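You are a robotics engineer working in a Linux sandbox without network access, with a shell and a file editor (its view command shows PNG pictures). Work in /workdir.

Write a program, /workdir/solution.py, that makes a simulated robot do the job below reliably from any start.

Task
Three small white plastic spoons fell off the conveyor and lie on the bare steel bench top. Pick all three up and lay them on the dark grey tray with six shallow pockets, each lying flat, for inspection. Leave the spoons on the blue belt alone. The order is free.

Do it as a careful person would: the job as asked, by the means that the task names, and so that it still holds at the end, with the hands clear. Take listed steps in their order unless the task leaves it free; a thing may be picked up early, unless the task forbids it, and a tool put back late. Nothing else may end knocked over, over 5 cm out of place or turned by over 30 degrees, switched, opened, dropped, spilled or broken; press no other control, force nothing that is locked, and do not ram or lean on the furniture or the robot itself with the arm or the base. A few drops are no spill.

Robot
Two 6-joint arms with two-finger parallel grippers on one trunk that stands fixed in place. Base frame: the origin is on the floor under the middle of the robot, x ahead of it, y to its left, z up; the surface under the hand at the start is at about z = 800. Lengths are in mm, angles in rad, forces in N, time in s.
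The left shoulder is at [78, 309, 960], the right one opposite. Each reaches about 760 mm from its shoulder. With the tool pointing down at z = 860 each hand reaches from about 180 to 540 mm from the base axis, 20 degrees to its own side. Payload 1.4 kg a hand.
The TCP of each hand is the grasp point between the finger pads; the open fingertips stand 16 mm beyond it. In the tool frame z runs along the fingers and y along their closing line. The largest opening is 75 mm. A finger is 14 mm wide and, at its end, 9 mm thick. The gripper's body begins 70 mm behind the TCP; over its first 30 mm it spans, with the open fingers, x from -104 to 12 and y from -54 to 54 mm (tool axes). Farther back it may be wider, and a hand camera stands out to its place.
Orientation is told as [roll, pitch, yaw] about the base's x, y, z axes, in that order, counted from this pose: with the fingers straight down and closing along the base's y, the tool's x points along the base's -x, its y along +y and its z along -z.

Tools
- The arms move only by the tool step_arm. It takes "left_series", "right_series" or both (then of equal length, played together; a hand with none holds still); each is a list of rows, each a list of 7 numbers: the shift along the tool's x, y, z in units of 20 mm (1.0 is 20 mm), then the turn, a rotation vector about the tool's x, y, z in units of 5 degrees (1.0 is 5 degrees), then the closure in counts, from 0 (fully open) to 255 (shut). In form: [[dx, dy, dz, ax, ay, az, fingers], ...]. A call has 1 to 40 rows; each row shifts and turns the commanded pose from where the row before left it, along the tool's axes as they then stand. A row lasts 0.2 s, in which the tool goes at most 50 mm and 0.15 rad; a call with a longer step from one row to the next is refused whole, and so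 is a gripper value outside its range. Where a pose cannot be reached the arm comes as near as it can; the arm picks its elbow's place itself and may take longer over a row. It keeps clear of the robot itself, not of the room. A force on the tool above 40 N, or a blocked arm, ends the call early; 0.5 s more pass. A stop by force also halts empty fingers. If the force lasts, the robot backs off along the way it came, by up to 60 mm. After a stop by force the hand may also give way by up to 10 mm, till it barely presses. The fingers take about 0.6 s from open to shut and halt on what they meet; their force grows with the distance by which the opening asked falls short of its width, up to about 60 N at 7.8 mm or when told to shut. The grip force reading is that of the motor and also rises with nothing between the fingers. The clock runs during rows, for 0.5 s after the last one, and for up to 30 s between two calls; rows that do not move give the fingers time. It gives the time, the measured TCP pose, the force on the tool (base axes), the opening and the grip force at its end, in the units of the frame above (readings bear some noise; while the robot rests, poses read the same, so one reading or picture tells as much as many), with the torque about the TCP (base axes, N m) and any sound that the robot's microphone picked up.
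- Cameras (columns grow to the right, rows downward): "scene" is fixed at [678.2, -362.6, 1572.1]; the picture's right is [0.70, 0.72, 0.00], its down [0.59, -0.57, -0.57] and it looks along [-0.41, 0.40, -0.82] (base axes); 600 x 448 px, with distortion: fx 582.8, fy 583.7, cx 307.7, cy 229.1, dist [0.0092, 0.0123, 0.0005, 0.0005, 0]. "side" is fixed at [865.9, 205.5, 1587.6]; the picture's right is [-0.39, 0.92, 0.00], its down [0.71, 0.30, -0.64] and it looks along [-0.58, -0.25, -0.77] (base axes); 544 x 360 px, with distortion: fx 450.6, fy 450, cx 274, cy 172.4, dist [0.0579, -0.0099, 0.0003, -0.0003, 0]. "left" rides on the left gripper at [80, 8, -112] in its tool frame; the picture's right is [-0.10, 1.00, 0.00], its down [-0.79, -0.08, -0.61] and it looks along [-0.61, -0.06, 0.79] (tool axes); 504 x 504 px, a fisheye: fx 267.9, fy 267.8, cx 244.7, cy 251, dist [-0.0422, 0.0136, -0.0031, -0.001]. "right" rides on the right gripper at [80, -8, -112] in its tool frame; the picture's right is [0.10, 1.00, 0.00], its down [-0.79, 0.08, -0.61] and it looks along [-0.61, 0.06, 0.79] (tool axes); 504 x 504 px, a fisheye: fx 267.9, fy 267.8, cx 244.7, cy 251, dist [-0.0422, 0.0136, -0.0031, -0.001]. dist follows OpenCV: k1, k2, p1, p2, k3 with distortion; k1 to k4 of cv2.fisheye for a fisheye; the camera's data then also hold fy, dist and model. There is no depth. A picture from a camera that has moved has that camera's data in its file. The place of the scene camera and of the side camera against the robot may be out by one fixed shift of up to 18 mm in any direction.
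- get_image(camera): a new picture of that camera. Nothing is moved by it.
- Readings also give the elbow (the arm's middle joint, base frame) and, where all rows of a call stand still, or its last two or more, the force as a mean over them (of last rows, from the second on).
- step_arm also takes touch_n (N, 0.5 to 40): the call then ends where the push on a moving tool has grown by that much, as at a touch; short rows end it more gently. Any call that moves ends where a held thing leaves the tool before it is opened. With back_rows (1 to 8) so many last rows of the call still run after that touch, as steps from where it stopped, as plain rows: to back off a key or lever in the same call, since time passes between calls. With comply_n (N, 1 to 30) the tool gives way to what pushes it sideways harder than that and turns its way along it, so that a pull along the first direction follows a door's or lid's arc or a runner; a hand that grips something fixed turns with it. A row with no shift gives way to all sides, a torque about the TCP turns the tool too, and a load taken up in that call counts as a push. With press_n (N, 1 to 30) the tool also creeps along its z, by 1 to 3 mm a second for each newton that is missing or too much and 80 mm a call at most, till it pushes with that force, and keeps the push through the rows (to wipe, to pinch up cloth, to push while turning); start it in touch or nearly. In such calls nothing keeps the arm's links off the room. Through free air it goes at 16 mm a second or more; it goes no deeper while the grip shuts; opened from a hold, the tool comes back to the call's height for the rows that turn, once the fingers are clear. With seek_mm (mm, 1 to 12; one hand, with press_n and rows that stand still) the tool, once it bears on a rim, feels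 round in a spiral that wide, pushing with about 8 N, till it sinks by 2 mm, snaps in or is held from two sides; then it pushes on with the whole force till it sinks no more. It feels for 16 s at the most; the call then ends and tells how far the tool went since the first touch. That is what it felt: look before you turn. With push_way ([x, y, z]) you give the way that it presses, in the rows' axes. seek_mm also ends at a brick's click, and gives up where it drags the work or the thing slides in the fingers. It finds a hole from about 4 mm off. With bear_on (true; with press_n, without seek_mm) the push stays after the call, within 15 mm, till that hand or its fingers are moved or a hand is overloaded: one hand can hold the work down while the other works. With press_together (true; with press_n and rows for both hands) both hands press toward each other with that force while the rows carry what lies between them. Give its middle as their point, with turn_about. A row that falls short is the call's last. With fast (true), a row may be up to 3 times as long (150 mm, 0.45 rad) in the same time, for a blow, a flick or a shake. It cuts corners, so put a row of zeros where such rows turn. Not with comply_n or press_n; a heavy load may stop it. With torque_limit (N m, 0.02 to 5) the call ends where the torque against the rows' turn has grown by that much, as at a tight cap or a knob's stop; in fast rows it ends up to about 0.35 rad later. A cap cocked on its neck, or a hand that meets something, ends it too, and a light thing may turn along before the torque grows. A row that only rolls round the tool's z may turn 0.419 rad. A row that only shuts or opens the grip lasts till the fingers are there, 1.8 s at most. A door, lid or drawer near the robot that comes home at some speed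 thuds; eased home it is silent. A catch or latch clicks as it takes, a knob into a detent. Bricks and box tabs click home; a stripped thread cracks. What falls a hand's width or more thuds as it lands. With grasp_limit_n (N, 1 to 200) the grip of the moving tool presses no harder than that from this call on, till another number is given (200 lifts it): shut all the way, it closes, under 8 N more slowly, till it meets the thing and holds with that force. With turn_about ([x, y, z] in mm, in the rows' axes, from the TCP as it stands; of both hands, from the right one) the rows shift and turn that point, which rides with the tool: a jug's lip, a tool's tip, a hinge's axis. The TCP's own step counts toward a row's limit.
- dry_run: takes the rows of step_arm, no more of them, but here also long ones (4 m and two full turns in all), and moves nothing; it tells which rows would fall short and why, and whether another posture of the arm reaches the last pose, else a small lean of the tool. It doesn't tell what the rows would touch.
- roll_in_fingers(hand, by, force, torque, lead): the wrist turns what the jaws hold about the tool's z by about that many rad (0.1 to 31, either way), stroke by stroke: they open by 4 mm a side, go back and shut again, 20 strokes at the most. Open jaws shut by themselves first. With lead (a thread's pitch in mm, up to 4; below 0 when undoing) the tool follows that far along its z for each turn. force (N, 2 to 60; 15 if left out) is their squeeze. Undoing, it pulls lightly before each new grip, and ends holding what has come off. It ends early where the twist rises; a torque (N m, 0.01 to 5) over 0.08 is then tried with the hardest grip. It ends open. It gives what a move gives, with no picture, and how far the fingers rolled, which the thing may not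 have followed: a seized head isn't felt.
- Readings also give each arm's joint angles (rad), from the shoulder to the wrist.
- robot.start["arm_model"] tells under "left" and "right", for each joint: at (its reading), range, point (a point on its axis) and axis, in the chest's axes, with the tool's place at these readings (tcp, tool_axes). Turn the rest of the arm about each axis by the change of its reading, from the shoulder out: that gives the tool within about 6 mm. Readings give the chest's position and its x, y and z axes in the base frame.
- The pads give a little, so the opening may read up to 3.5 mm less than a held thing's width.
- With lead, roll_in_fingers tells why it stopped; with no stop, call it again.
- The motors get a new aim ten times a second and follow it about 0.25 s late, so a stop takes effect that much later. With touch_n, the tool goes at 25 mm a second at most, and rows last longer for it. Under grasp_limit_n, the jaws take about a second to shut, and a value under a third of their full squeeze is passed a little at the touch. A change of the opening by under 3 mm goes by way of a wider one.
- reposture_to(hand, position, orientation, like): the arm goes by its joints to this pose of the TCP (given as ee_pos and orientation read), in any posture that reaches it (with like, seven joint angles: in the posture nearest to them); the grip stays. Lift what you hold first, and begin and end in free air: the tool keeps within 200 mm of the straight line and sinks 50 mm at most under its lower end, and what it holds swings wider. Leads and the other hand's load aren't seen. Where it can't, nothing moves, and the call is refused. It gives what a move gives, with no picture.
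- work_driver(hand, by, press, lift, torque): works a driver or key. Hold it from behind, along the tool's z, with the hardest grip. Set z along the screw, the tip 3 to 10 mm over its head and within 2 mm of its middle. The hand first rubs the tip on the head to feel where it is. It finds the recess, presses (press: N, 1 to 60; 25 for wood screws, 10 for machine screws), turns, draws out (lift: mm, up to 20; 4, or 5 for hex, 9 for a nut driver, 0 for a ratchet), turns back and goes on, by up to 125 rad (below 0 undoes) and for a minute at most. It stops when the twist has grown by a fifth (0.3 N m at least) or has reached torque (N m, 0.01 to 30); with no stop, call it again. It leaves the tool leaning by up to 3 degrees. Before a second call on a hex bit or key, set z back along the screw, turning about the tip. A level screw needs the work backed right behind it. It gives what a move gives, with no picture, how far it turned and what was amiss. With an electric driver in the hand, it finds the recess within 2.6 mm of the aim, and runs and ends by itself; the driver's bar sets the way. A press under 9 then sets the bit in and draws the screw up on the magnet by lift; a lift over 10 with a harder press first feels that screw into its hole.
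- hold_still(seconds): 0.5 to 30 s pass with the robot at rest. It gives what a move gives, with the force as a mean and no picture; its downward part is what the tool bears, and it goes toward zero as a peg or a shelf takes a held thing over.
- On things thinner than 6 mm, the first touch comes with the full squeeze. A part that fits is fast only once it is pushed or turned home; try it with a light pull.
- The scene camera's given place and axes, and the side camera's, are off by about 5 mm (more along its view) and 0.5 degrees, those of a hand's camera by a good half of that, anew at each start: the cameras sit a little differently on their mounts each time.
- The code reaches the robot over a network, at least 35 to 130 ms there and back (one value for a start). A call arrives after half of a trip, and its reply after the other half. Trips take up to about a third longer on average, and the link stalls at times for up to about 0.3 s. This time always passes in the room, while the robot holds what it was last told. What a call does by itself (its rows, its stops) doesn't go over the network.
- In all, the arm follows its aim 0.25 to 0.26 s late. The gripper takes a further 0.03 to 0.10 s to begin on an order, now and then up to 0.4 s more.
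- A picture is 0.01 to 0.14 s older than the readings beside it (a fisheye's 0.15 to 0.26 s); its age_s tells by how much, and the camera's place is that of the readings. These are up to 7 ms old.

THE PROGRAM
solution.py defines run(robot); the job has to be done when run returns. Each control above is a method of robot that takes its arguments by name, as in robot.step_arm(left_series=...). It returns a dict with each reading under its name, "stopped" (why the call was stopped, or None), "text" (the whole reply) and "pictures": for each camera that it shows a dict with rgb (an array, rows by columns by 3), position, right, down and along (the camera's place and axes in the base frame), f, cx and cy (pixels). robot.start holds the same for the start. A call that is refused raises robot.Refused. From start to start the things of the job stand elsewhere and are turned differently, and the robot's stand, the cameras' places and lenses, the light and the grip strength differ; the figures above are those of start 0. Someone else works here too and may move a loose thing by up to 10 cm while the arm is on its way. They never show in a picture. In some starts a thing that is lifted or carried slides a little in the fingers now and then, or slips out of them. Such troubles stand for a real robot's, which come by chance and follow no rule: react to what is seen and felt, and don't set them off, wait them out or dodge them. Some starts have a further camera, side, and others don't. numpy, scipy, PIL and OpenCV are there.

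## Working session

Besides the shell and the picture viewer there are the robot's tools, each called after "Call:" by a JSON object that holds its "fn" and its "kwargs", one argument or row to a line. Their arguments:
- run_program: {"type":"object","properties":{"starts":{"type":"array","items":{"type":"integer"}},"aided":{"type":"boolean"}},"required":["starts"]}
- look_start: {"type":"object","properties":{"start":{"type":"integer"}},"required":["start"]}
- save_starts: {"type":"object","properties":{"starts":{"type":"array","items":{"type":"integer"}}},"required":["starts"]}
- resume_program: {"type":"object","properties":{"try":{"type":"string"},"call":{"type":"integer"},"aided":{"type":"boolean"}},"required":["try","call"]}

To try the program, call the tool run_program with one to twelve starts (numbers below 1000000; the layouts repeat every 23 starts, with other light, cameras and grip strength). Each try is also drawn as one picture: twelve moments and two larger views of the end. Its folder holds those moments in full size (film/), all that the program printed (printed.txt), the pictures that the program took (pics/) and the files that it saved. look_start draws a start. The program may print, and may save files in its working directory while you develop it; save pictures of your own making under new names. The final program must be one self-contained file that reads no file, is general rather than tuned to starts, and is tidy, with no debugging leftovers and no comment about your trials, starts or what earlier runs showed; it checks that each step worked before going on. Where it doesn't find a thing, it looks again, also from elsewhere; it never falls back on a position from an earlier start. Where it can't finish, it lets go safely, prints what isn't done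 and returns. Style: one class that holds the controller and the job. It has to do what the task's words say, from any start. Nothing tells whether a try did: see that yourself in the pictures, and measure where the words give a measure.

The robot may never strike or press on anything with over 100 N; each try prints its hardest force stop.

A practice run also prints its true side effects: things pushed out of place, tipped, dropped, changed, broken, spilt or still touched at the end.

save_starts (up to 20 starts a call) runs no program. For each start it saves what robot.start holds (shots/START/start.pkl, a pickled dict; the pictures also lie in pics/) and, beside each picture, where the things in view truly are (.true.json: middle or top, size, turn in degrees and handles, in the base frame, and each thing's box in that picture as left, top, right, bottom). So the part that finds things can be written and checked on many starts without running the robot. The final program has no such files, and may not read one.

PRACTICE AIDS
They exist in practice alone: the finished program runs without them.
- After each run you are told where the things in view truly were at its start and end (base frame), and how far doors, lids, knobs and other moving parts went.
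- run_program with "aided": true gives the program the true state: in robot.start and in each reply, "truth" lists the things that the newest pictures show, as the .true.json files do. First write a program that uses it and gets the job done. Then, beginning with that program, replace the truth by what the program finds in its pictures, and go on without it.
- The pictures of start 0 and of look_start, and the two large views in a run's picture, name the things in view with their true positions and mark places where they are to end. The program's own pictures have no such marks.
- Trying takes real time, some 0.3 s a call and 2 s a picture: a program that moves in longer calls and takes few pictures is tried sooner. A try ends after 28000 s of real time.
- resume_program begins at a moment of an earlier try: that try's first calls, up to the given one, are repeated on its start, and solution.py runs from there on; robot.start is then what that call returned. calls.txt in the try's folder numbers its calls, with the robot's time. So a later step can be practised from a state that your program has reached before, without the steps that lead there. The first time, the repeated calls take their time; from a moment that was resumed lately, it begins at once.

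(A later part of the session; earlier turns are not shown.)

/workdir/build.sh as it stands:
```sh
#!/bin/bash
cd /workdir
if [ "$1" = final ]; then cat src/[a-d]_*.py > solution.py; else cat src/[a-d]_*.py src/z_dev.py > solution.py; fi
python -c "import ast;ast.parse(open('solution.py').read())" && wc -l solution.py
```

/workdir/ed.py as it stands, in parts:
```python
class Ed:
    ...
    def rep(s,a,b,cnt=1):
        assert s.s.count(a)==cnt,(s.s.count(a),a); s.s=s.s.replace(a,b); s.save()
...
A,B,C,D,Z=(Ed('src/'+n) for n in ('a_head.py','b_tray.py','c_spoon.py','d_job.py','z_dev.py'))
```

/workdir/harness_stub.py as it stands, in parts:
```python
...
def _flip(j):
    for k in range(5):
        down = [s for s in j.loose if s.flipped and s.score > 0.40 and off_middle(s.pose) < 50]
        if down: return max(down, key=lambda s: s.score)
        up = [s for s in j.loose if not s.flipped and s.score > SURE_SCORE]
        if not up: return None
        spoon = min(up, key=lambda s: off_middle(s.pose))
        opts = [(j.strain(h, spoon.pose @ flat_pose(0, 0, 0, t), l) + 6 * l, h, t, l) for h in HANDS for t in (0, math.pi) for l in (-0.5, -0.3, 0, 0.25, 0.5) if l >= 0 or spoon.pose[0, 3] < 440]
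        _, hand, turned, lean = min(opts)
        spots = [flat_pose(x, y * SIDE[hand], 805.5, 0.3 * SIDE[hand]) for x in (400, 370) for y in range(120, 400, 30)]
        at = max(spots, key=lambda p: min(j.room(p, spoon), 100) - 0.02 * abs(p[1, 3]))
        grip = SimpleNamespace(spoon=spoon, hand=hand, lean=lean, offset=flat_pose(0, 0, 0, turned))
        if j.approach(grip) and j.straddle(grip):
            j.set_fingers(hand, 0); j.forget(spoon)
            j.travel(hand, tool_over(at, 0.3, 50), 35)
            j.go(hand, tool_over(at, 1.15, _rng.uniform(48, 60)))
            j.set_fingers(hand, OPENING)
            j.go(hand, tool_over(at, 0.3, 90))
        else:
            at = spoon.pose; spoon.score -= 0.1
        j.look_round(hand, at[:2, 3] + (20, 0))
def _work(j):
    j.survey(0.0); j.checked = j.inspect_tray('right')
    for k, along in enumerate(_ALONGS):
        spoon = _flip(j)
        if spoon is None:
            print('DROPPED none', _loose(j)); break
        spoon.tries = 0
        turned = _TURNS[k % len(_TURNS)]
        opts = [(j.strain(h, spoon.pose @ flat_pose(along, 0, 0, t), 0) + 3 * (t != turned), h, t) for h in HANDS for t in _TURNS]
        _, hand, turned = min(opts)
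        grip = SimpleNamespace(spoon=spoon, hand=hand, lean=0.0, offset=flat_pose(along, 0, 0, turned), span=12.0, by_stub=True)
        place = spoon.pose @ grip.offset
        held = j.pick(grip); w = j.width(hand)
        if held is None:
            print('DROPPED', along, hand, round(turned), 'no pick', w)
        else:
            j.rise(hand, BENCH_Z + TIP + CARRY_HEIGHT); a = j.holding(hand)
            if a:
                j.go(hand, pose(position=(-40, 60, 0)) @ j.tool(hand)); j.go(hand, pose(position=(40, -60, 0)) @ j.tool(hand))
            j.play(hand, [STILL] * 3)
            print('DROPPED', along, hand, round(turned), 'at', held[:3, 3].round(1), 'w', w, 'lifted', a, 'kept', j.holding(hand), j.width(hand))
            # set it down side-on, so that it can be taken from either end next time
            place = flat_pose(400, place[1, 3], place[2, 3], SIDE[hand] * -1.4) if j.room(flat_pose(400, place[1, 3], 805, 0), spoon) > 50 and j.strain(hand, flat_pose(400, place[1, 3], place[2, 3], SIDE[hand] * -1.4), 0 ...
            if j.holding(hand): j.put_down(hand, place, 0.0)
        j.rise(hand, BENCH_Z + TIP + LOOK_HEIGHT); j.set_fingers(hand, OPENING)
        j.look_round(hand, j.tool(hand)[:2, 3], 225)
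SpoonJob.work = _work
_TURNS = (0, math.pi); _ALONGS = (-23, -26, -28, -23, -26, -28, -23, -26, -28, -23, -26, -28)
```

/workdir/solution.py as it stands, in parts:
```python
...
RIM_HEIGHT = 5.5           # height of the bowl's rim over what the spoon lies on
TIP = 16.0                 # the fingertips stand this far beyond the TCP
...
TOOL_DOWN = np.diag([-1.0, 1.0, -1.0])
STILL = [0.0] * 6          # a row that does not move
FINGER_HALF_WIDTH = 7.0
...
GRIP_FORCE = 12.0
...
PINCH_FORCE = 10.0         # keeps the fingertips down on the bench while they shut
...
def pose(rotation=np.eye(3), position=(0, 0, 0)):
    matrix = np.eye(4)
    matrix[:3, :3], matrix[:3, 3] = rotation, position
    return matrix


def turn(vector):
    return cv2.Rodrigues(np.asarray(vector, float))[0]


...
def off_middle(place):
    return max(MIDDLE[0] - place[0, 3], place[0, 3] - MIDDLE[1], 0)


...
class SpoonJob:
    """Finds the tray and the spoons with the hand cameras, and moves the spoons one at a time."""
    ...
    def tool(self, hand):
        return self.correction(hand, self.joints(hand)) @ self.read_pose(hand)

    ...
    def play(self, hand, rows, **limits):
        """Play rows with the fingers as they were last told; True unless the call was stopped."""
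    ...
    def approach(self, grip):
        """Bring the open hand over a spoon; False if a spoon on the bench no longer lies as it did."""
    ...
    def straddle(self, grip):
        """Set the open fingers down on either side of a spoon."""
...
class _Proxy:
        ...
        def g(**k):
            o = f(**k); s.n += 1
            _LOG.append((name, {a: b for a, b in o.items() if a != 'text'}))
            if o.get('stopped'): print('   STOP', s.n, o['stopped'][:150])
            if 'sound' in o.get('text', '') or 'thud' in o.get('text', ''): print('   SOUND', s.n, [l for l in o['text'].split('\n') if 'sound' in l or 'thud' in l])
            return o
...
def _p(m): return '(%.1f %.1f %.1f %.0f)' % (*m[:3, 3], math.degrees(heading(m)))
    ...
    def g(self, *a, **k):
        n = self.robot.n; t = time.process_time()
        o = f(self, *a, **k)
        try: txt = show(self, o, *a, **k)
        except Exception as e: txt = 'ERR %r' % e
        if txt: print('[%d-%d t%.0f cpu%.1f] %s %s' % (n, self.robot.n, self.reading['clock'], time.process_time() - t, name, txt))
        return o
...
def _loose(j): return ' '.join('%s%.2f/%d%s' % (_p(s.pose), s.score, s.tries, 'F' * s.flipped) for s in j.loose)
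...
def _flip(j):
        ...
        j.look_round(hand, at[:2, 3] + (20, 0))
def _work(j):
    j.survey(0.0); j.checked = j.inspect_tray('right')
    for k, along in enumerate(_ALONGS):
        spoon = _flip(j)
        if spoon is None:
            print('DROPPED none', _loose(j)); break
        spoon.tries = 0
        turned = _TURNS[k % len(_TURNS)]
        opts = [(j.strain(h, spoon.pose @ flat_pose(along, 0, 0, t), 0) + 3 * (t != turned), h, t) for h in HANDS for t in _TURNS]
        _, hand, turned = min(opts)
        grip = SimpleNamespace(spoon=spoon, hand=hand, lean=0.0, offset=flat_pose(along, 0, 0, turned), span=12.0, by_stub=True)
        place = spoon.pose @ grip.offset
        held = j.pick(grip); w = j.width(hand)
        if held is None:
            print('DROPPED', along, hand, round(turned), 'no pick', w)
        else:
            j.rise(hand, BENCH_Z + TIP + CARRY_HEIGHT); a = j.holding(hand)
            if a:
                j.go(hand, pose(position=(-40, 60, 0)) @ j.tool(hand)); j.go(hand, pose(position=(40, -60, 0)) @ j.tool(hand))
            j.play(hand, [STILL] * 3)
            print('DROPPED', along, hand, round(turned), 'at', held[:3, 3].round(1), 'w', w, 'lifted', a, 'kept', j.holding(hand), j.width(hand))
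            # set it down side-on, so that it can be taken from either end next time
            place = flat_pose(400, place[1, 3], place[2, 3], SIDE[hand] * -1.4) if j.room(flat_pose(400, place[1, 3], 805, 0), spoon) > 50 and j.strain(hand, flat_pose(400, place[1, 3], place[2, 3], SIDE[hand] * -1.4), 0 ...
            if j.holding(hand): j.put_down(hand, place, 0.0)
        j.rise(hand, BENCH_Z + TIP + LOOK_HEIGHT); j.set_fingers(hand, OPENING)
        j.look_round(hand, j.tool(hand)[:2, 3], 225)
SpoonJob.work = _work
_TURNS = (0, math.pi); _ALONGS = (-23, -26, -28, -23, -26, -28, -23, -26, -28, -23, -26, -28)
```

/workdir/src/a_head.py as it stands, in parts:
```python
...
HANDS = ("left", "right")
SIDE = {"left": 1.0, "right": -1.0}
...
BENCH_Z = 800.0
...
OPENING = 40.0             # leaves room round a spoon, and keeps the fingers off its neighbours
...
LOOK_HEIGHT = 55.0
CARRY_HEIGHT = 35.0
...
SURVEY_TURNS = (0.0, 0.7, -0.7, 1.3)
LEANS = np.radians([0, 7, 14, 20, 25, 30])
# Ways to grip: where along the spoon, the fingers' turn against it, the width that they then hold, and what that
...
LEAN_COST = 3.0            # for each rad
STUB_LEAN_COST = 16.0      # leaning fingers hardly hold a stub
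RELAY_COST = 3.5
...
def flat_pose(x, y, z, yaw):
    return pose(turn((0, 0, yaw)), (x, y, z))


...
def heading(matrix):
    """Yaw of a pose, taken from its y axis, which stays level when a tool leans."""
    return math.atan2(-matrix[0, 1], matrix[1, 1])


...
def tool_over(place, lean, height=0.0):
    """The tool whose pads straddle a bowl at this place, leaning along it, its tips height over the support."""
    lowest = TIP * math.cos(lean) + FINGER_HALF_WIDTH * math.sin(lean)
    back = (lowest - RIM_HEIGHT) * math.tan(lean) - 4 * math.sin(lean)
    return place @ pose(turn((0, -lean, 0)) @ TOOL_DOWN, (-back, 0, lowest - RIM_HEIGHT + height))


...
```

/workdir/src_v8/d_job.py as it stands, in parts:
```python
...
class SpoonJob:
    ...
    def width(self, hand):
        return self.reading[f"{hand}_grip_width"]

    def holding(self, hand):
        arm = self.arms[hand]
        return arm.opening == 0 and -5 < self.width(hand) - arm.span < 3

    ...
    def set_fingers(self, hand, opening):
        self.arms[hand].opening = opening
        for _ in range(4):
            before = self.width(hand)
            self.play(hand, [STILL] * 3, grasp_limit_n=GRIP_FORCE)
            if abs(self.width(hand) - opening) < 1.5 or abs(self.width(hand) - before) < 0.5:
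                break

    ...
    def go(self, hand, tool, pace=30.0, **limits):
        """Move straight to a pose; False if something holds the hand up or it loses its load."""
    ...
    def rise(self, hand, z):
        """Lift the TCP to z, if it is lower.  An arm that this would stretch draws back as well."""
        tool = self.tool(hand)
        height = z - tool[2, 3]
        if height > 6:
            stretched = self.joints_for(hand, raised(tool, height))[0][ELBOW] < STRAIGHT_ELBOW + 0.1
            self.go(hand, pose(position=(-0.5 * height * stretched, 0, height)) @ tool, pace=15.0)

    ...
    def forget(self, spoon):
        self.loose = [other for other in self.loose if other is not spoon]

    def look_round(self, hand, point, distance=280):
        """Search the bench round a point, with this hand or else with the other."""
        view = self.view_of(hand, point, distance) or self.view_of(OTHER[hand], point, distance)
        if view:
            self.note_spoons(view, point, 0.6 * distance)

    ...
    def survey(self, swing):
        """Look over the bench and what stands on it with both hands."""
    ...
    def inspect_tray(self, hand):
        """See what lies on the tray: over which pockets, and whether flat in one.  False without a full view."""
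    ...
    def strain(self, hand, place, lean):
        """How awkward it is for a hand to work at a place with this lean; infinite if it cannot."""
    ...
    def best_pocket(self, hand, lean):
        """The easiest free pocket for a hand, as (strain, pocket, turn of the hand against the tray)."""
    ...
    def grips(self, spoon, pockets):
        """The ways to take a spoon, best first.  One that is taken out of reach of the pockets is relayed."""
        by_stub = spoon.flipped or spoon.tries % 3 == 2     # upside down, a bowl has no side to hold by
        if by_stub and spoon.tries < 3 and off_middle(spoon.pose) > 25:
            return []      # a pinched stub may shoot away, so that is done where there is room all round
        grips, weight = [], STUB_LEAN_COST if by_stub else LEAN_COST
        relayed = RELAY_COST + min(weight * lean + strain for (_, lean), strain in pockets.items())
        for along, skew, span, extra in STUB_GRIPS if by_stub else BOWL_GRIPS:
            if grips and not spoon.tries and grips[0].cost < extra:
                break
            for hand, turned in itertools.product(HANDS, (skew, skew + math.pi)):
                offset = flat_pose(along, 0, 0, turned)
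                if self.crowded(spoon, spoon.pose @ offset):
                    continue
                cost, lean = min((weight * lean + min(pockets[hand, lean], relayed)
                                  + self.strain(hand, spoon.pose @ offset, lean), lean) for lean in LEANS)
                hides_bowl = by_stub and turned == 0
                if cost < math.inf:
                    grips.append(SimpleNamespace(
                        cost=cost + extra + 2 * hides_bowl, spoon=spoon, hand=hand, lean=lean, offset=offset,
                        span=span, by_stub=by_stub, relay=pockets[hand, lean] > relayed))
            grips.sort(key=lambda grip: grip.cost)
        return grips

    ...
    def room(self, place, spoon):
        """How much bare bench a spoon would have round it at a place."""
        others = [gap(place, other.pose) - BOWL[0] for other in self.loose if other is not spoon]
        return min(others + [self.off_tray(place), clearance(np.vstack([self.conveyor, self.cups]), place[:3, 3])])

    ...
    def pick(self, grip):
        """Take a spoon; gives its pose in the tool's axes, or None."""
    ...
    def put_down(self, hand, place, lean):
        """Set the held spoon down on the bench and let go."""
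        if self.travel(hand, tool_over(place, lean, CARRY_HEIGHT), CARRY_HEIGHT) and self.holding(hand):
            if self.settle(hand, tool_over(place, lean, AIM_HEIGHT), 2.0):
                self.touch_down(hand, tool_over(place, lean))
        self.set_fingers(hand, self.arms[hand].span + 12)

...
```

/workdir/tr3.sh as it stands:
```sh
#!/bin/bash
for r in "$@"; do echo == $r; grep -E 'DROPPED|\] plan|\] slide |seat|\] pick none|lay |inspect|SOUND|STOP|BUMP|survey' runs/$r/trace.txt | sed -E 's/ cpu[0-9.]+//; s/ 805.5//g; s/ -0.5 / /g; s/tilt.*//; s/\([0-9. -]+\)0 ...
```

```bash
cd /workdir; for d in runs/048_start*; do echo == $d; grep -E 'DROPPED|STOP.*limit' $d/trace.txt | cut -c1-170; done; ./tr3.sh 048_start330 | head -20; sed -n 20,60p runs/048_start330/trace.txt | cut -c1-200
```

```text
== runs/048_start1
DROPPED -23 right 0 at [-22.2  -0.    9.4] w 13.1 lifted True kept True 13.0
   STOP 188 stopped in row 2 (right hand): the force on the tool passed its limit at 40 N (the readings are from after the stop); the commanded pose is now the me
DROPPED -26 right 3 no pick 40.0
DROPPED -28 right 0 at [-24.7  -0.    7.8] w 10.1 lifted True kept True 9.8
DROPPED -23 right 0 at [-20.9  -0.    9.4] w 9.5 lifted True kept True 9.3
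DROPPED -26 right 0 at [-23.5  -0.    9.4] w 12.3 lifted True kept True 11.8
DROPPED -28 right 0 at [-27.1  -0.    9.5] w 12.1 lifted True kept True 10.1
DROPPED -23 right 0 at [-20.4  -0.    8.9] w 13.1 lifted True kept True 12.7
DROPPED -26 right 0 at [-24.4  -0.    9.4] w 13.1 lifted False kept False 0.0
DROPPED -28 right 0 at [-26.9  -0.    9.8] w 10.9 lifted True kept True 10.9
DROPPED -23 right 0 at [-21.4  -0.    9.1] w 13.3 lifted True kept True 12.9
DROPPED -26 right 0 at [-24.4  -0.    9.6] w 12.4 lifted True kept True 12.1
DROPPED -28 right 0 at [-28.2  -0.    9.2] w 10.3 lifted True kept True 10.2
== runs/048_start16
DROPPED none (529.7 226.1 805.5 16)0.66/0 (333.6 -136.9 805.5 134)0.72/0 (179.1 -6.6 805.5 130)0.32/0 (425.5 -280.1 805.5 -164)0.72/0
== runs/048_start209
DROPPED -23 left 0 no pick 40.0
DROPPED none (563.9 -166.5 805.5 -90)0.35/0F (299.8 -74.5 805.5 126)0.70/0 (502.6 -133.5 805.5 90)0.68/0
== runs/048_start3
DROPPED -23 right 3 at [21.6  0.   7.8] w 12.5 lifted True kept True 12.4
DROPPED -26 right 3 no pick 40.0
DROPPED -28 left 0 at [-26.3   0.   10.5] w 10.0 lifted False kept False 0.0
DROPPED -23 left 0 at [-20.7   0.   10.6] w 13.4 lifted False kept False 0.2
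DROPPED -26 left 0 at [-24.5   0.   10.3] w 13.4 lifted False kept False 0.0
DROPPED -28 left 0 at [-27.6   0.   10.6] w 10.6 lifted False kept False 0.1
DROPPED -23 left 0 at [-21.8   0.    9.5] w 11.7 lifted True kept True 11.7
DROPPED -26 left 0 no pick 40.2
DROPPED -28 left 0 at [-24.7   0.    9.3] w 9.3 lifted False kept False 0.0
DROPPED none (461.3 416.3 805.5 -36)0.31/0 (179.1 26.3 805.5 -166)0.30/0 (309.9 -386.8 805.5 74)0.42/0F (379.6 8.6 805.5 -109)0.40/0F (413.3 -287.5 805.5 -19)0.63/0
== runs/048_start330
DROPPED none (406.9 84.4 805.5 -123)0.78/0 (576.1 391.2 805.5 148)0.32/0 (464.4 -65.5 805.5 89)0.56/0 (178.4 -7.0 805.5 170)0.35/0 (326.9 -266.6 805.5 108)0.59/0
== runs/048_start51
DROPPED none (475.9 229.8 805.5 178)0.70/0 (305.0 4.6 805.5 133)0.67/0 (192.5 43.7 805.5 -172)0.36/0 (627.1 -356.8 805.5 92)0.32/0 (433.2 -129.2 805.5 -24)0.75/0
== 048_start330
[0-41] survey [ 540. -132.] [[466.0, -434.0, 42.0], [445.0, 338.0, 42.0]] (405 84 -124)0.81/0 (461 -65 92)0.56/0 (326 -266 108)0.59/0
[41-44]  laid  | (405 84 -124)0.81/0 (461 -65 92)0.56/0 (326 -266 108)0.59/0
DROPPED none (406 84 -123)0.78/0 (464 -65 89)0.56/0 (326 -266 108)0.59/0
[41-41 t60 cpu7.0] note_spoons (405.5 84.9 805.5 -124)0.81/0 (576.1 391.2 805.5 148)0.32/0 (461.0 -65.4 805.5 92)0.56/0 (178.4 -7.0 805.5 170)0.35/0 (326.9 -266.6 805.5 108)0.59/0
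[0-41 t60 cpu69.6] survey [ 540. -132.] [[466.0, -434.0, 42.0], [445.0, 338.0, 42.0]] (405.5 84.9 805.5 -124)0.81/0 (576.1 391.2 805.5 148)0.32/0 (461.0 -65.4 805.5 92)0.56/0 (178.4 -7.0 805.5 170)0.3
     left [ 0.6 -0.2  0.3 -0.4 -0.7 -2.8] [-4.   1.9  0.1] mount [ 2.1 -0.1 -0.9]
     right [-0.6  0.   0.6  2.7 -0.3  4.9] [ 4.  -1.9 -0.6] mount [ 0.3 -1.7  1.6]
[44-44 t93 cpu0.2] measure_tray right q0.97 n275 d226 (263.5 65.6 811.7 76) tilt [ 0.3 -0. ]
[41-44 t93 cpu2.9] inspect_tray True laid  | (405.5 84.9 805.5 -124)0.81/0 (576.1 391.2 805.5 148)0.32/0 (461.0 -65.4 805.5 92)0.56/0 (178.4 -7.0 805.5 170)0.35/0 (326.9 -266.6 805.5 108)0.59/0
[48-48 t105 cpu1.7] note_spoons (403.6 83.5 805.5 -123)0.76/0 (576.1 391.2 805.5 148)0.32/0 (461.0 -65.4 805.5 92)0.56/0 (178.4 -7.0 805.5 170)0.35/0 (326.9 -266.6 805.5 108)0.59/0
[48-50 t110 cpu0.0] settle [ 0.9 -0.   0.5] [ 0.3  0.2 -0.3] deg F [0.2, 0.0, 0.8]
     match 0.80 (403.2 82.9 805.5 -124) moved (0.7 0.0 0.0 -1)
[52-56 t115 cpu0.0] touch_down h 11.1 [ -1.4  -0.5 -11.2] [0.3 0.4 0.4] deg F [1.0, -3.2, 3.8]
[66-66 t127 cpu6.9] note_spoons (406.7 84.1 805.5 -124)0.77/0 (576.1 391.2 805.5 148)0.32/0 (464.4 -65.5 805.5 89)0.56/0 (178.4 -7.0 805.5 170)0.35/0 (326.9 -266.6 805.5 108)0.59/0
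[70-70 t141 cpu1.7] note_spoons (403.5 83.3 805.5 -124)0.77/0 (576.1 391.2 805.5 148)0.32/0 (464.4 -65.5 805.5 89)0.56/0 (178.4 -7.0 805.5 170)0.35/0 (326.9 -266.6 805.5 108)0.59/0
[70-73 t147 cpu0.0] settle [ 0.   0.7 -0.7] [0.9 0.6 0.3] deg F [-1.7, 1.8, 0.5]
     match 0.78 (403.4 83.0 805.5 -124) moved (0.3 0.1 0.0 0)
[75-80 t153 cpu0.0] touch_down h 11.1 [ -0.4  -0.4 -11.2] [1.7 1.2 0.9] deg F [-3.5, 3.4, 2.6]
[89-89 t164 cpu6.5] note_spoons (406.8 84.2 805.5 -123)0.79/0 (576.1 391.2 805.5 148)0.32/0 (464.4 -65.5 805.5 89)0.56/0 (178.4 -7.0 805.5 170)0.35/0 (326.9 -266.6 805.5 108)0.59/0
[93-93 t178 cpu1.7] note_spoons (403.6 83.3 805.5 -124)0.79/0 (576.1 391.2 805.5 148)0.32/0 (464.4 -65.5 805.5 89)0.56/0 (178.4 -7.0 805.5 170)0.35/0 (326.9 -266.6 805.5 108)0.59/0
[93-95 t183 cpu0.0] settle [-0.2 -1.3 -0.2] [0.7 0.4 0. ] deg F [0.5, -0.6, 1.4]
     match 0.80 (404.4 84.3 805.5 -123) moved (-1.3 0.1 0.0 1)
[97-101 t188 cpu0.0] touch_down h 11.2 [ -0.4  -0.2 -11.4] [2.  1.2 0.7] deg F [-3.5, 1.3, 4.0]
[109-109 t199 cpu7.5] note_spoons (407.0 84.2 805.5 -124)0.74/0 (576.1 391.2 805.5 148)0.32/0 (464.4 -65.5 805.5 89)0.56/0 (178.4 -7.0 805.5 170)0.35/0 (326.9 -266.6 805.5 108)0.59/0
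[112-112 t212 cpu2.0] note_spoons (403.7 83.4 805.5 -124)0.76/0 (576.1 391.2 805.5 148)0.32/0 (464.4 -65.5 805.5 89)0.56/0 (178.4 -7.0 805.5 170)0.35/0 (326.9 -266.6 805.5 108)0.59/0
[112-116 t219 cpu0.0] settle [-0.4  0.7 -1.2] [1.4 0.7 0.3] deg F [-3.4, 3.5, -2.0]
     match 0.77 (403.8 84.1 805.5 -124) moved (-0.6 -0.4 0.0 -0)
[118-123 t225 cpu0.0] touch_down h 11.0 [ -0.9   1.  -11.4] [2.5 1.4 1. ] deg F [-0.4, -2.8, 2.7]
[129-129 t234 cpu6.7] note_spoons (407.0 84.3 805.5 -123)0.71/0 (576.1 391.2 805.5 148)0.32/0 (464.4 -65.5 805.5 89)0.56/0 (178.4 -7.0 805.5 170)0.35/0 (326.9 -266.6 805.5 108)0.59/0
[132-132 t246 cpu1.7] note_spoons (403.8 83.1 805.5 -124)0.74/0 (576.1 391.2 805.5 148)0.32/0 (464.4 -65.5 805.5 89)0.56/0 (178.4 -7.0 805.5 170)0.35/0 (326.9 -266.6 805.5 108)0.59/0
[132-134 t251 cpu0.0] settle [-0.2 -0.3 -0.8] [0.9 0.7 0.4] deg F [2.1, -2.1, -0.9]
     match 0.78 (403.6 82.9 805.5 -124) moved (0.3 -0.1 0.0 0)
[136-140 t256 cpu0.0] touch_down h 11.1 [  0.5   0.5 -11.6] [2.4 1.  0.7] deg F [-3.0, 2.7, -0.1]
[145-145 t264 cpu7.6] note_spoons (406.9 84.4 805.5 -123)0.78/0 (576.1 391.2 805.5 148)0.32/0 (464.4 -65.5 805.5 89)0.56/0 (178.4 -7.0 805.5 170)0.35/0 (326.9 -266.6 805.5 108)0.59/0
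DROPPED none (406.9 84.4 805.5 -123)0.78/0 (576.1 391.2 805.5 148)0.32/0 (464.4 -65.5 805.5 89)0.56/0 (178.4 -7.0 805.5 170)0.35/0 (326.9 -266.6 805.5 108)0.59/0
Not done: 0 of 3 spoons lie on the tray, 0 of them flat in a pocket.
```

```bash
cd /workdir; python - <<'EOF'
s=open('harness_stub.py').read()
s=s.replace("for l in (-0.5, -0.3, 0, 0.25, 0.5)","for l in (-0.4, -0.3, 0, 0.25, 0.5)")
s=s.replace("if j.approach(grip) and j.straddle(grip):","if j.approach(grip) and j.straddle(grip):")
s=s.replace("for k, along in enumerate(_ALONGS):","for k, rock in enumerate(_ROCKS):\n        along = -23; _ROCK[0] = rock")
s=s.replace("print('DROPPED', along,","print('DROPPED', rock,")
s=s.replace("turned = _TURNS[k % len(_TURNS)]","turned = 0")
s=s.replace("s.score > 0.40 and off_middle(s.pose) < 50","s.score > 0.37 and off_middle(s.pose) < 60 and abs(s.pose[1, 3]) < 400")
s=s.replace("for k in range(5):","for k in range(7):")
s=s.replace("_TURNS = (0, math.pi); _ALONGS = (-23, -26, -28, -23, -26, -28, -23, -26, -28, -23, -26, -28)","""_TURNS = (0, math.pi); _ROCKS = (8, 0, -4, 8, -4, 8, 13, -4, 8, 0, 13, 8); _ROCK = [0]
def tool_over(place, lean, height=0.0):
    lowest = TIP * math.cos(lean) + FINGER_HALF_WIDTH * abs(math.sin(lean))
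    back = (lowest - RIM_HEIGHT) * math.tan(lean) - 4 * math.sin(lean)
    return place @ pose(turn((0, -lean, 0)) @ TOOL_DOWN, (-back, 0, lowest - RIM_HEIGHT + height))
def _pinch(j, hand):
    j.play(hand, [[0, 0, 0, 0, _ROCK[0] / 20, 0]] * 4 + [STILL] * 3, press_n=PINCH_FORCE, turn_about=[0, 0, TIP])
    j.arms[hand].opening = 0
    j.play(hand, [STILL] * 14, press_n=PINCH_FORCE, grasp_limit_n=GRIP_FORCE)
    print('DROPPED   pitch %.1f roll %.1f' % (math.degrees(j.tool(hand)[2, 0]), math.degrees(j.tool(hand)[2, 1])))
SpoonJob.pinch = _pinch""")
s=s.replace("+ 3 * (t != turned)","+ 30 * (t != turned)")
open('harness_stub2.py','w').write(s)
EOF
./build.sh; cat harness_stub2.py >> solution.py; python -c "import ast;ast.parse(open('solution.py').read())"
```

```text
1406 solution.py
```

Call:
{"fn": "run_program", "kwargs": {
  "starts": [330,1,3,13,2],
  "aided": true
}}

```text
start 330: the program ran to its end; ended at 433 s after 277 calls; force stops 0; side effects: none; picture: runs/049_start330/film.png
truly, at the start (base frame, mm): plastic spoon middle [414.0, 90.0, 803.0], turned -123.0 degrees; sample tray middle [269.0, 64.0, 805.0], turned 77.0 degrees; plastic spoon middle [470.0, -67.0, 803.0], turned 92.0 degrees; plastic spoon middle [341.0, -268.0, 803.0], turned 109.0 degrees; tare key middle [484.0, 457.0, 836.0], slid to -0.0 (shut 0.0, open 2.0); sample cup middle [497.0, 350.0, 828.0], turned -90.0 degrees; bench scale middle [552.0, 500.0, 821.0], turned -90.0 degrees; catch tray middle [604.0, -121.0, 825.0], turned -90.0 degrees; batch card middle [502.0, 675.0, 801.0], turned -86.0 degrees; tub lid middle [622.0, 355.0, 856.0], turned -90.0 degrees; batch tub middle [622.0, 355.0, 829.0], turned -90.0 degrees; measuring wheel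 middle [665.0, 44.0, 932.0], turned to -0.0 degrees (shut 0.0, open 360.0); plastic spoon middle [717.0, -109.0, 903.0], turned -125.0 degrees; scrap cup middle [525.0, -435.0, 828.0], turned -90.0 degrees; encoder arm middle [681.0, 81.0, 929.0], turned to -0.0 degrees (shut 0.0, open 100.0); pre-inked stamp middle [612.0, 700.0, 838.0], turned -90.0 degrees
truly, at the end (base frame, mm): plastic spoon middle [503.0, 234.0, 803.0], turned 32.0 degrees; sample tray middle [269.0, 64.0, 805.0], turned 77.0 degrees; plastic spoon middle [417.0, -161.0, 803.0], turned -19.0 degrees; plastic spoon middle [341.0, -268.0, 803.0], turned 109.0 degrees; sample cup middle [497.0, 350.0, 828.0], turned -90.0 degrees; tare key middle [484.0, 457.0, 836.0], slid to -0.0 (shut 0.0, open 2.0); scrap cup middle [525.0, -435.0, 828.0], turned -90.0 degrees; start button middle [522.0, -555.0, 874.0], slid to -0.0 (shut 0.0, open 4.0); bench scale middle [552.0, 500.0, 821.0], turned -90.0 degrees; tub lid middle [622.0, 355.0, 856.0], turned -90.0 degrees; batch tub middle [622.0, 355.0, 829.0], turned -90.0 degrees; stop button middle [522.0, -625.0, 874.0], slid to -0.0 (shut 0.0, open 4.0); speed dial middle [595.0, -555.0, 883.0], turned to 0.0 degrees (shut 0.0, open 120.0); inspection dish middle [645.0, -425.0, 808.0], turned -90.0 degrees
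truly, parts that move: tare key slides from 0 (shut) to 2 (open) mm: -0 at the start, -0 to -0 on the way, -0 at the end; measuring wheel turns from 0 (shut) to 360 (open) degrees: -0 at the start, -0 to -0 on the way, -0 at the end; encoder arm turns from 0 (shut) to 100 (open) degrees: -0 at the start, -0 to -0 on the way, -0 at the end; start button slides from 0 (shut) to 4 (open) mm: -0 at the start, -0 to -0 on the way, -0 at the end; stop button slides from 0 (shut) to 4 (open) mm: -0 at the start, -0 to -0 on the way, -0 at the end; speed dial turns from 0 (shut) to 120 (open) degrees: 0 at the start, 0 to 0 on the way, 0 at the end
Not done: 0 of 3 spoons lie on the tray, 0 of them flat in a pocket.

start 1: the program ran to its end; ended at 955 s after 606 calls; force stops 0; side effects: none; picture: runs/049_start1/film.png
truly, at the start (base frame, mm): plastic spoon middle [303.0, 42.0, 803.0], turned -76.0 degrees; sample tray middle [457.0, 80.0, 805.0], turned 174.0 degrees; plastic spoon middle [402.0, -186.0, 803.0], turned 151.0 degrees; plastic spoon middle [294.0, -184.0, 803.0], turned 162.0 degrees; sample cup middle [560.0, 300.0, 828.0], turned -90.0 degrees; catch tray middle [654.0, -171.0, 825.0], turned -90.0 degrees; measuring wheel middle [715.0, -6.0, 932.0], turned to -0.0 degrees (shut 0.0, open 360.0); tare key middle [547.0, 407.0, 836.0], slid to -0.0 (shut 0.0, open 2.0); encoder arm middle [731.0, 31.0, 929.0], turned to -0.0 degrees (shut 0.0, open 100.0); tub lid middle [685.0, 305.0, 856.0], turned -90.0 degrees; batch tub middle [685.0, 305.0, 829.0], turned -90.0 degrees
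truly, at the end (base frame, mm): plastic spoon middle [407.0, 206.0, 803.0], turned -75.0 degrees; sample tray middle [457.0, 80.0, 805.0], turned 174.0 degrees; plastic spoon middle [510.0, -66.0, 803.0], turned -171.0 degrees; plastic spoon middle [294.0, -184.0, 803.0], turned 162.0 degrees; tare key middle [547.0, 407.0, 836.0], slid to -0.0 (shut 0.0, open 2.0); sample cup middle [560.0, 300.0, 828.0], turned -90.0 degrees; scrap cup middle [575.0, -485.0, 828.0], turned -90.0 degrees; bench scale middle [615.0, 450.0, 821.0], turned -90.0 degrees; start button middle [572.0, -605.0, 874.0], slid to -0.0 (shut 0.0, open 4.0)
truly, parts that move: measuring wheel turns from 0 (shut) to 360 (open) degrees: -0 at the start, -0 to -0 on the way, -0 at the end; tare key slides from 0 (shut) to 2 (open) mm: -0 at the start, -0 to -0 on the way, -0 at the end; encoder arm turns from 0 (shut) to 100 (open) degrees: -0 at the start, -0 to -0 on the way, -0 at the end; start button slides from 0 (shut) to 4 (open) mm: -0 at the start, -0 to -0 on the way, -0 at the end
Not done: 0 of 3 spoons lie on the tray, 0 of them flat in a pocket.

start 3: the program ran to its end; ended at 901 s after 597 calls; force stops 0; side effects: none; picture: runs/049_start3/film.png
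truly, at the start (base frame, mm): plastic spoon middle [272.0, 61.0, 803.0], turned -67.0 degrees; sample tray middle [331.0, -84.0, 805.0], turned -173.0 degrees; plastic spoon middle [333.0, -265.0, 803.0], turned -106.0 degrees; plastic spoon middle [262.0, -317.0, 803.0], turned 1.0 degrees; scrap cup middle [525.0, -485.0, 828.0], turned -90.0 degrees; catch tray middle [604.0, -171.0, 825.0], turned -90.0 degrees; start button middle [522.0, -605.0, 874.0], slid to -0.0 (shut 0.0, open 4.0); sample cup middle [440.0, 300.0, 828.0], turned -90.0 degrees; scorched spoon middle [614.0, -506.0, 807.0], turned 86.0 degrees; measuring wheel middle [665.0, -6.0, 932.0], turned to -0.0 degrees (shut 0.0, open 360.0); inspection dish middle [645.0, -475.0, 808.0], turned -90.0 degrees; encoder arm middle [681.0, 31.0, 929.0], turned to -0.0 degrees (shut 0.0, open 100.0); speed dial middle [595.0, -605.0, 883.0], turned to 0.0 degrees (shut 0.0, open 120.0); stop button middle [522.0, -675.0, 874.0], slid to -0.0 (shut 0.0, open 4.0); tub lid middle [565.0, 305.0, 856.0], turned -90.0 degrees; batch tub middle [565.0, 305.0, 829.0], turned -90.0 degrees
truly, at the end (base frame, mm): plastic spoon middle [372.0, 195.0, 803.0], turned 139.0 degrees; sample tray middle [331.0, -84.0, 805.0], turned -173.0 degrees; plastic spoon middle [520.0, -305.0, 803.0], turned 97.0 degrees; plastic spoon middle [262.0, -317.0, 803.0], turned 1.0 degrees; tare key middle [427.0, 407.0, 836.0], slid to -0.0 (shut 0.0, open 2.0); sample cup middle [440.0, 300.0, 828.0], turned -90.0 degrees; bench scale middle [495.0, 450.0, 821.0], turned -90.0 degrees; tub lid middle [565.0, 305.0, 856.0], turned -90.0 degrees; scrap cup middle [525.0, -485.0, 828.0], turned -90.0 degrees; batch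 tub middle [565.0, 305.0, 829.0], turned -90.0 degrees; start button middle [522.0, -605.0, 874.0], slid to -0.0 (shut 0.0, open 4.0); batch card middle [445.0, 625.0, 801.0], turned -86.0 degrees; catch tray middle [604.0, -171.0, 825.0], turned -90.0 degrees; speed dial middle [595.0, -605.0, 883.0], turned to 0.0 degrees (shut 0.0, open 120.0); stop button middle [522.0, -675.0, 874.0], slid to -0.0 (shut 0.0, open 4.0); inspection dish middle [645.0, -475.0, 808.0], turned -90.0 degrees
truly, parts that move: start button slides from 0 (shut) to 4 (open) mm: -0 at the start, -0 to -0 on the way, -0 at the end; measuring wheel turns from 0 (shut) to 360 (open) degrees: -0 at the start, -0 to -0 on the way, -0 at the end; encoder arm turns from 0 (shut) to 100 (open) degrees: -0 at the start, -0 to -0 on the way, -0 at the end; speed dial turns from 0 (shut) to 120 (open) degrees: 0 at the start, 0 to 0 on the way, 0 at the end; stop button slides from 0 (shut) to 4 (open) mm: -0 at the start, -0 to -0 on the way, -0 at the end; tare key slides from 0 (shut) to 2 (open) mm: -0 at the start, -0 to -0 on the way, -0 at the end
Not done: 0 of 3 spoons lie on the tray, 0 of them flat in a pocket.

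start 13: the program ran to its end; ended at 831 s after 615 calls; force stops 0; side effects: none; picture: runs/049_start13/film.png
truly, at the start (base frame, mm): plastic spoon middle [317.0, 291.0, 803.0], turned -99.0 degrees; sample tray middle [342.0, 67.0, 805.0], turned 157.0 degrees; plastic spoon middle [340.0, -209.0, 803.0], turned 59.0 degrees; plastic spoon middle [285.0, -120.0, 803.0], turned -132.0 degrees; catch tray middle [654.0, -71.0, 825.0], turned -90.0 degrees; scrap cup middle [575.0, -385.0, 828.0], turned -90.0 degrees; sample cup middle [521.0, 400.0, 828.0], turned -90.0 degrees; measuring wheel middle [715.0, 94.0, 932.0], turned to -0.0 degrees (shut 0.0, open 360.0)
truly, at the end (base frame, mm): plastic spoon middle [317.0, 291.0, 803.0], turned -99.0 degrees; sample tray middle [342.0, 67.0, 805.0], turned 157.0 degrees; plastic spoon middle [418.0, -108.0, 803.0], turned 79.0 degrees; plastic spoon middle [285.0, -120.0, 803.0], turned -132.0 degrees; sample cup middle [521.0, 400.0, 828.0], turned -90.0 degrees; tare key middle [508.0, 507.0, 836.0], slid to -0.0 (shut 0.0, open 2.0); scrap cup middle [575.0, -385.0, 828.0], turned -90.0 degrees; start button middle [572.0, -505.0, 874.0], slid to -0.0 (shut 0.0, open 4.0); tub lid middle [646.0, 405.0, 856.0], turned -90.0 degrees; stop button middle [572.0, -575.0, 874.0], slid to -0.0 (shut 0.0, open 4.0); bench scale middle [576.0, 550.0, 821.0], turned -90.0 degrees; batch tub middle [646.0, 405.0, 829.0], turned -90.0 degrees; speed dial middle [645.0, -505.0, 883.0], turned to 0.0 degrees (shut 0.0, open 120.0)
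truly, parts that move: measuring wheel turns from 0 (shut) to 360 (open) degrees: -0 at the start, -0 to -0 on the way, -0 at the end; start button slides from 0 (shut) to 4 (open) mm: -0 at the start, -0 to -0 on the way, -0 at the end; stop button slides from 0 (shut) to 4 (open) mm: -0 at the start, -0 to -0 on the way, -0 at the end; speed dial turns from 0 (shut) to 120 (open) degrees: 0 at the start, 0 to 0 on the way, 0 at the end; tare key slides from 0 (shut) to 2 (open) mm: -0 at the start, -0 to -0 on the way, -0 at the end; encoder arm turns from 0 (shut) to 100 (open) degrees: -0 at the start, -0 to -0 on the way, -0 at the end; direction switch turns from 0 (shut) to 60 (open) degrees: 0 at the start, 0 to 0 on the way, 0 at the end; main switch turns from 0 (shut) to 90 (open) degrees: 90 at the start, 90 to 90 on the way, 90 at the end
Not done: 0 of 3 spoons lie on the tray, 0 of them flat in a pocket.

start 2: the program ran to its end; ended at 439 s after 272 calls; force stops 0; side effects: spoon was dropped, not set down; picture: runs/049_start2/film.png
truly, at the start (base frame, mm): plastic spoon middle [426.0, 174.0, 803.0], turned -16.0 degrees; sample tray middle [404.0, 67.0, 805.0], turned 170.0 degrees; plastic spoon middle [466.0, -157.0, 803.0], turned -73.0 degrees; plastic spoon middle [342.0, -206.0, 803.0], turned -46.0 degrees; sample cup middle [535.0, 350.0, 828.0], turned -90.0 degrees; measuring wheel middle [665.0, 44.0, 932.0], turned to -0.0 degrees (shut 0.0, open 360.0); encoder arm middle [681.0, 81.0, 929.0], turned to -0.0 degrees (shut 0.0, open 100.0); tare key middle [522.0, 457.0, 836.0], slid to -0.0 (shut 0.0, open 2.0); catch tray middle [604.0, -121.0, 825.0], turned -90.0 degrees; tub lid middle [660.0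, 355.0, 856.0], turned -90.0 degrees
truly, at the end (base frame, mm): plastic spoon middle [434.0, 294.0, 803.0], turned 81.0 degrees; sample tray middle [404.0, 67.0, 805.0], turned 170.0 degrees; plastic spoon middle [504.0, -135.0, 803.0], turned 38.0 degrees; plastic spoon middle [259.0, -87.0, 803.0], turned 146.0 degrees; sample cup middle [535.0, 350.0, 828.0], turned -90.0 degrees; tare key middle [522.0, 457.0, 836.0], slid to -0.0 (shut 0.0, open 2.0); scrap cup middle [525.0, -435.0, 828.0], turned -90.0 degrees; start button middle [522.0, -555.0, 874.0], slid to -0.0 (shut 0.0, open 4.0); bench scale middle [590.0, 500.0, 821.0], turned -90.0 degrees; stop button middle [522.0, -625.0, 874.0], slid to -0.0 (shut 0.0, open 4.0); speed dial middle [595.0, -555.0, 883.0], turned to 0.0 degrees (shut 0.0, open 120.0); tub lid middle [660.0, 355.0, 856.0], turned -90.0 degrees
truly, parts that move: measuring wheel turns from 0 (shut) to 360 (open) degrees: -0 at the start, -0 to -0 on the way, -0 at the end; encoder arm turns from 0 (shut) to 100 (open) degrees: -0 at the start, -0 to -0 on the way, -0 at the end; tare key slides from 0 (shut) to 2 (open) mm: -0 at the start, -0 to -0 on the way, -0 at the end; start button slides from 0 (shut) to 4 (open) mm: -0 at the start, -0 to -0 on the way, -0 at the end; stop button slides from 0 (shut) to 4 (open) mm: -0 at the start, -0 to -0 on the way, -0 at the end; speed dial turns from 0 (shut) to 120 (open) degrees: 0 at the start, 0 to 0 on the way, 0 at the end
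Not done: 0 of 3 spoons lie on the tray, 0 of them flat in a pocket.
```

```bash
cd /workdir; for d in runs/049_start*; do echo == $d; grep -E 'DROPPED|STOP.*limit' $d/trace.txt | sed 's/DROPPED//' | awk '/pitch/{p=$0; next} {print $0, p; p=""}' | cut -c1-150; done
```

```text
== runs/049_start1
 8 left 3 at [23.5 -0.  11.7] w 12.7 lifted True kept True 12.6    pitch 5.4 roll -0.1
 0 left 0 at [-22.1   0.    7.9] w 13.3 lifted True kept True 13.4    pitch 0.2 roll -0.2
 -4 left 0 no pick 40.0    pitch -4.6 roll 0.1
 8 left 0 at [-21.8   0.    6.8] w 14.1 lifted True kept True 14.0    pitch 7.6 roll 1.5
 -4 left 0 at [-23.4   0.   11.3] w 13.2 lifted False kept False 0.1    pitch -4.8 roll 0.3
 8 left 0 at [-22.7   0.    6.6] w 12.8 lifted True kept True 12.7    pitch 7.4 roll 0.0
 13 left 0 at [-22.2   0.    5.4] w 13.6 lifted True kept True 13.5    pitch 12.1 roll 1.1
 -4 left 0 at [-20.4   0.   10.1] w 13.3 lifted False kept False 0.0    pitch -5.7 roll 0.5
 8 left 0 at [-22.5   0.    6.5] w 12.4 lifted True kept True 12.4    pitch 6.8 roll 0.1
 0 left 0 at [-23.7   0.    8.5] w 12.4 lifted True kept True 9.4    pitch -1.0 roll 0.2
 13 left 0 at [-21.9   0.    5.5] w 13.8 lifted False kept False 0.0    pitch 12.1 roll 2.7
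 8 left 0 at [-22.8   0.    6.7] w 13.6 lifted True kept True 13.6    pitch 6.9 roll 1.6
== runs/049_start13
 8 right 3 at [19.8 -0.  11.2] w 13.3 lifted False kept False 0.0    pitch 6.7 roll -0.1
 0 right 3 at [22.8 -0.   8.1] w 12.9 lifted True kept True 12.3    pitch -1.3 roll -0.1
 -4 right 3 at [21.8 -0.   7. ] w 12.3 lifted True kept True 12.1    pitch -4.9 roll 0.4
 8 right 0 at [-20.8  -0.    4.9] w 10.3 lifted True kept True 10.3    pitch 9.5 roll -0.4
 -4 right 0 at [-24.8  -0.   10.8] w 10.8 lifted True kept True 10.8    pitch -4.2 roll 0.2
 8 right 0 at [-21.7  -0.    6.9] w 13.1 lifted True kept True 13.0    pitch 6.6 roll 0.2
 13 right 0 no pick 39.9 
 -4 right 0 at [-22.8  -0.   11.2] w 13.0 lifted False kept False 0.0    pitch -5.5 roll 0.2
 8 right 0 at [-21.   -0.    7.3] w 12.4 lifted True kept True 12.3    pitch 5.7 roll 0.3
 0 right 0 at [-22.9  -0.    9.4] w 12.9 lifted True kept True 13.1    pitch -1.7 roll 0.2
 13 right 0 at [-24.6  -0.    4.8] w 12.3 lifted True kept True 12.2    pitch 12.7 roll 0.1
 8 right 0 at [-19.4  -0.    7.2] w 13.3 lifted True kept True 13.3    pitch 6.0 roll 0.1
== runs/049_start2
 8 right 3 at [22.7  0.  12.6] w 11.0 lifted False kept False 0.0    pitch 5.6 roll 0.2
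 none (526.4 405.9 805.5 109)0.30/0 (201.4 31.0 805.5 -163)0.32/0 (272.3 -84.2 805.5 146)0.49/0F (448.4 302.9 805.5 81)0.33/0F (545.5 -145.4 805.5 106
== runs/049_start3
 8 right 3 at [25.   0.  10.8] w 10.9 lifted False kept False 0.0    pitch 6.2 roll -0.6
 0 right 3 at [22.8  0.   7.4] w 12.4 lifted True kept True 12.4    pitch -1.6 roll -0.4
 -4 right 0 at [-22.9  -0.    8.8] w 14.0 lifted False kept False 0.0    pitch -2.7 roll 1.5
 8 right 0 no pick 39.9    pitch 9.7 roll 0.6
 -4 right 3 at [23.9  0.   6.4] w 12.5 lifted True kept True 12.4    pitch -5.7 roll -0.6
 8 right 0 at [-25.5  -0.    3.1] w 11.5 lifted True kept True 11.1    pitch 9.0 roll 1.7
 13 right 0 at [-27.3  -0.    0. ] w 10.9 lifted True kept True 10.8    pitch 13.6 roll -3.4
 -4 right 0 at [-25.6  -0.    8.7] w 14.0 lifted False kept False 0.2    pitch -2.7 roll -1.3
 8 left 3 at [24.5  0.  12.6] w 12.1 lifted False kept False 0.0    pitch 5.2 roll 0.3
 0 left 3 at [23.3  0.   8.7] w 13.3 lifted True kept True 13.2    pitch -3.2 roll 0.4
 13 left 3 at [22.9  0.  15.7] w 10.7 lifted False kept False 0.0    pitch 11.8 roll 1.1
 8 left 3 at [23.5  0.  12.4] w 7.7 lifted False kept False 0.0    pitch 6.2 roll 0.6
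== runs/049_start330
 none (184.5 112.5 805.5 178)0.30/0 (178.9 -7.8 805.5 169)0.33/0 (328.8 -265.3 805.5 108)0.61/0 (503.9 234.8 805.5 32)0.63/0 (413.1 -166.1 805.5 -21)0
```

```bash
cd /workdir; cat ed.py; python - <<'EOF'
from ed import *
A.rep("LEANS = np.radians([0, 7, 14, 20, 25, 30])","LEANS = np.radians([-7, 0, 7, 14, 20, 25, 30])")
A.rep("lowest = TIP * math.cos(lean) + FINGER_HALF_WIDTH * math.sin(lean)","lowest = TIP * math.cos(lean) + FINGER_HALF_WIDTH * abs(math.sin(lean))")
A.rep("STUB_LEAN_COST = 16.0      # leaning fingers hardly hold a stub","STUB_LEAN_COST = 16.0      # fingers that lean far hardly hold a stub")
D.rep("min(weight * lean + strain for (_, lean), strain in pockets.items())","min(weight * abs(lean) + strain for (_, lean), strain in pockets.items())")
D.rep("""                cost, lean = min((weight * lean + min(pockets[hand, lean], relayed)
                                  + self.strain(hand, spoon.pose @ offset, lean), lean) for lean in LEANS)
""","""                # Only fingertips that stand on their corners next to the bowl get down to a flipped spoon's edge.
                leans = LEANS[LEANS * math.cos(turned) < 0 if spoon.flipped else LEANS >= 0]
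                cost, lean = min((weight * abs(lean) + min(pockets[hand, lean], relayed)
                                  + self.strain(hand, spoon.pose @ offset, lean), lean) for lean in leans)
""")
EOF
diff src_v8/a_head.py src/a_head.py; diff src_v8/d_job.py src/d_job.py
python - <<'EOF'
s=open('/workdir/harness_stub2.py').read()
head=s[:s.index('def _work(j):')]
open('/workdir/harness_stub3.py','w').write(head+'''def _work(j):
    j.survey(0.0); j.checked = j.inspect_tray('right')
    for k in range(7):
        spoon = _flip(j)
        if spoon is None:
            print('DROPPED none', _loose(j)); break
        spoon.tries = 3
        pockets = {(hand, lean): j.best_pocket(hand, lean)[0] for hand in HANDS for lean in LEANS}
        grips = j.grips(spoon, pockets)
        if not grips:
            print('DROPPED no grip', _p(spoon.pose)); j.forget(spoon); continue
        grip = min(grips, key=lambda g: g.cost - 6 * ((g.lean < 0) == (k % 3 != 2)))
        hand, place = grip.hand, spoon.pose @ grip.offset
        held = j.pick(grip); w = j.width(hand)
        tag = 'DROPPED %s T%.0f lean %.0f cost %.1f pitch %.1f' % (hand, abs(math.degrees(heading(grip.offset))), math.degrees(grip.lean), grip.cost, math.degrees(j.tool(hand)[2, 0]))
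        if held is None:
            print(tag, 'no pick', w)
        else:
            j.rise(hand, BENCH_Z + TIP + CARRY_HEIGHT); a = j.holding(hand)
            if a:
                j.go(hand, pose(position=(-40, 60, 0)) @ j.tool(hand)); j.go(hand, pose(position=(40, -60, 0)) @ j.tool(hand))
            j.play(hand, [STILL] * 3)
            print(tag, 'at', held[:3, 3].round(1), 'w', w, 'lifted', a, 'kept', j.holding(hand), j.width(hand))
            new = flat_pose(400, place[1, 3], place[2, 3], SIDE[hand] * -1.4)
            place = new if j.room(new, spoon) > 50 and j.strain(hand, new, grip.lean) < 3 else place
            if j.holding(hand): j.put_down(hand, place, grip.lean)
        j.rise(hand, BENCH_Z + TIP + LOOK_HEIGHT); j.set_fingers(hand, OPENING)
        j.look_round(hand, j.tool(hand)[:2, 3], 225)
    for spoon in j.loose: spoon.tries = 0
    _work0(j)
_work0 = SpoonJob.work
SpoonJob.work = _work
''')
EOF
./build.sh; cat harness_stub3.py >> solution.py; python -c "import ast;ast.parse(open('solution.py').read())"
```

```text
class Ed:
    def __init__(s,p): s.p=p; s.s=open(p).read()
    def rep(s,a,b,cnt=1):
        assert s.s.count(a)==cnt,(s.s.count(a),a); s.s=s.s.replace(a,b); s.save()
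    def between(s,a,b,new):
        i=s.s.index(a); j=s.s.index(b,i); s.s=s.s[:i]+new+s.s[j:]; s.save()
    def save(s): open(s.p,'w').write(s.s)
A,B,C,D,Z=(Ed('src/'+n) for n in ('a_head.py','b_tray.py','c_spoon.py','d_job.py','z_dev.py'))
98c98
< LEANS = np.radians([0, 7, 14, 20, 25, 30])
---
> LEANS = np.radians([-7, 0, 7, 14, 20, 25, 30])
107c107
< STUB_LEAN_COST = 16.0      # leaning fingers hardly hold a stub
---
> STUB_LEAN_COST = 16.0      # fingers that lean far hardly hold a stub
249c249
<     lowest = TIP * math.cos(lean) + FINGER_HALF_WIDTH * math.sin(lean)
---
>     lowest = TIP * math.cos(lean) + FINGER_HALF_WIDTH * abs(math.sin(lean))
397c397
<         relayed = RELAY_COST + min(weight * lean + strain for (_, lean), strain in pockets.items())
---
>         relayed = RELAY_COST + min(weight * abs(lean) + strain for (_, lean), strain in pockets.items())
405,406c405,408
<                 cost, lean = min((weight * lean + min(pockets[hand, lean], relayed)
<                                   + self.strain(hand, spoon.pose @ offset, lean), lean) for lean in LEANS)
---
>                 # Only fingertips that stand on their corners next to the bowl get down to a flipped spoon's edge.
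>                 leans = LEANS[LEANS * math.cos(turned) < 0 if spoon.flipped else LEANS >= 0]
>                 cost, lean = min((weight * abs(lean) + min(pockets[hand, lean], relayed)
>                                   + self.strain(hand, spoon.pose @ offset, lean), lean) for lean in leans)
1408 solution.py
```

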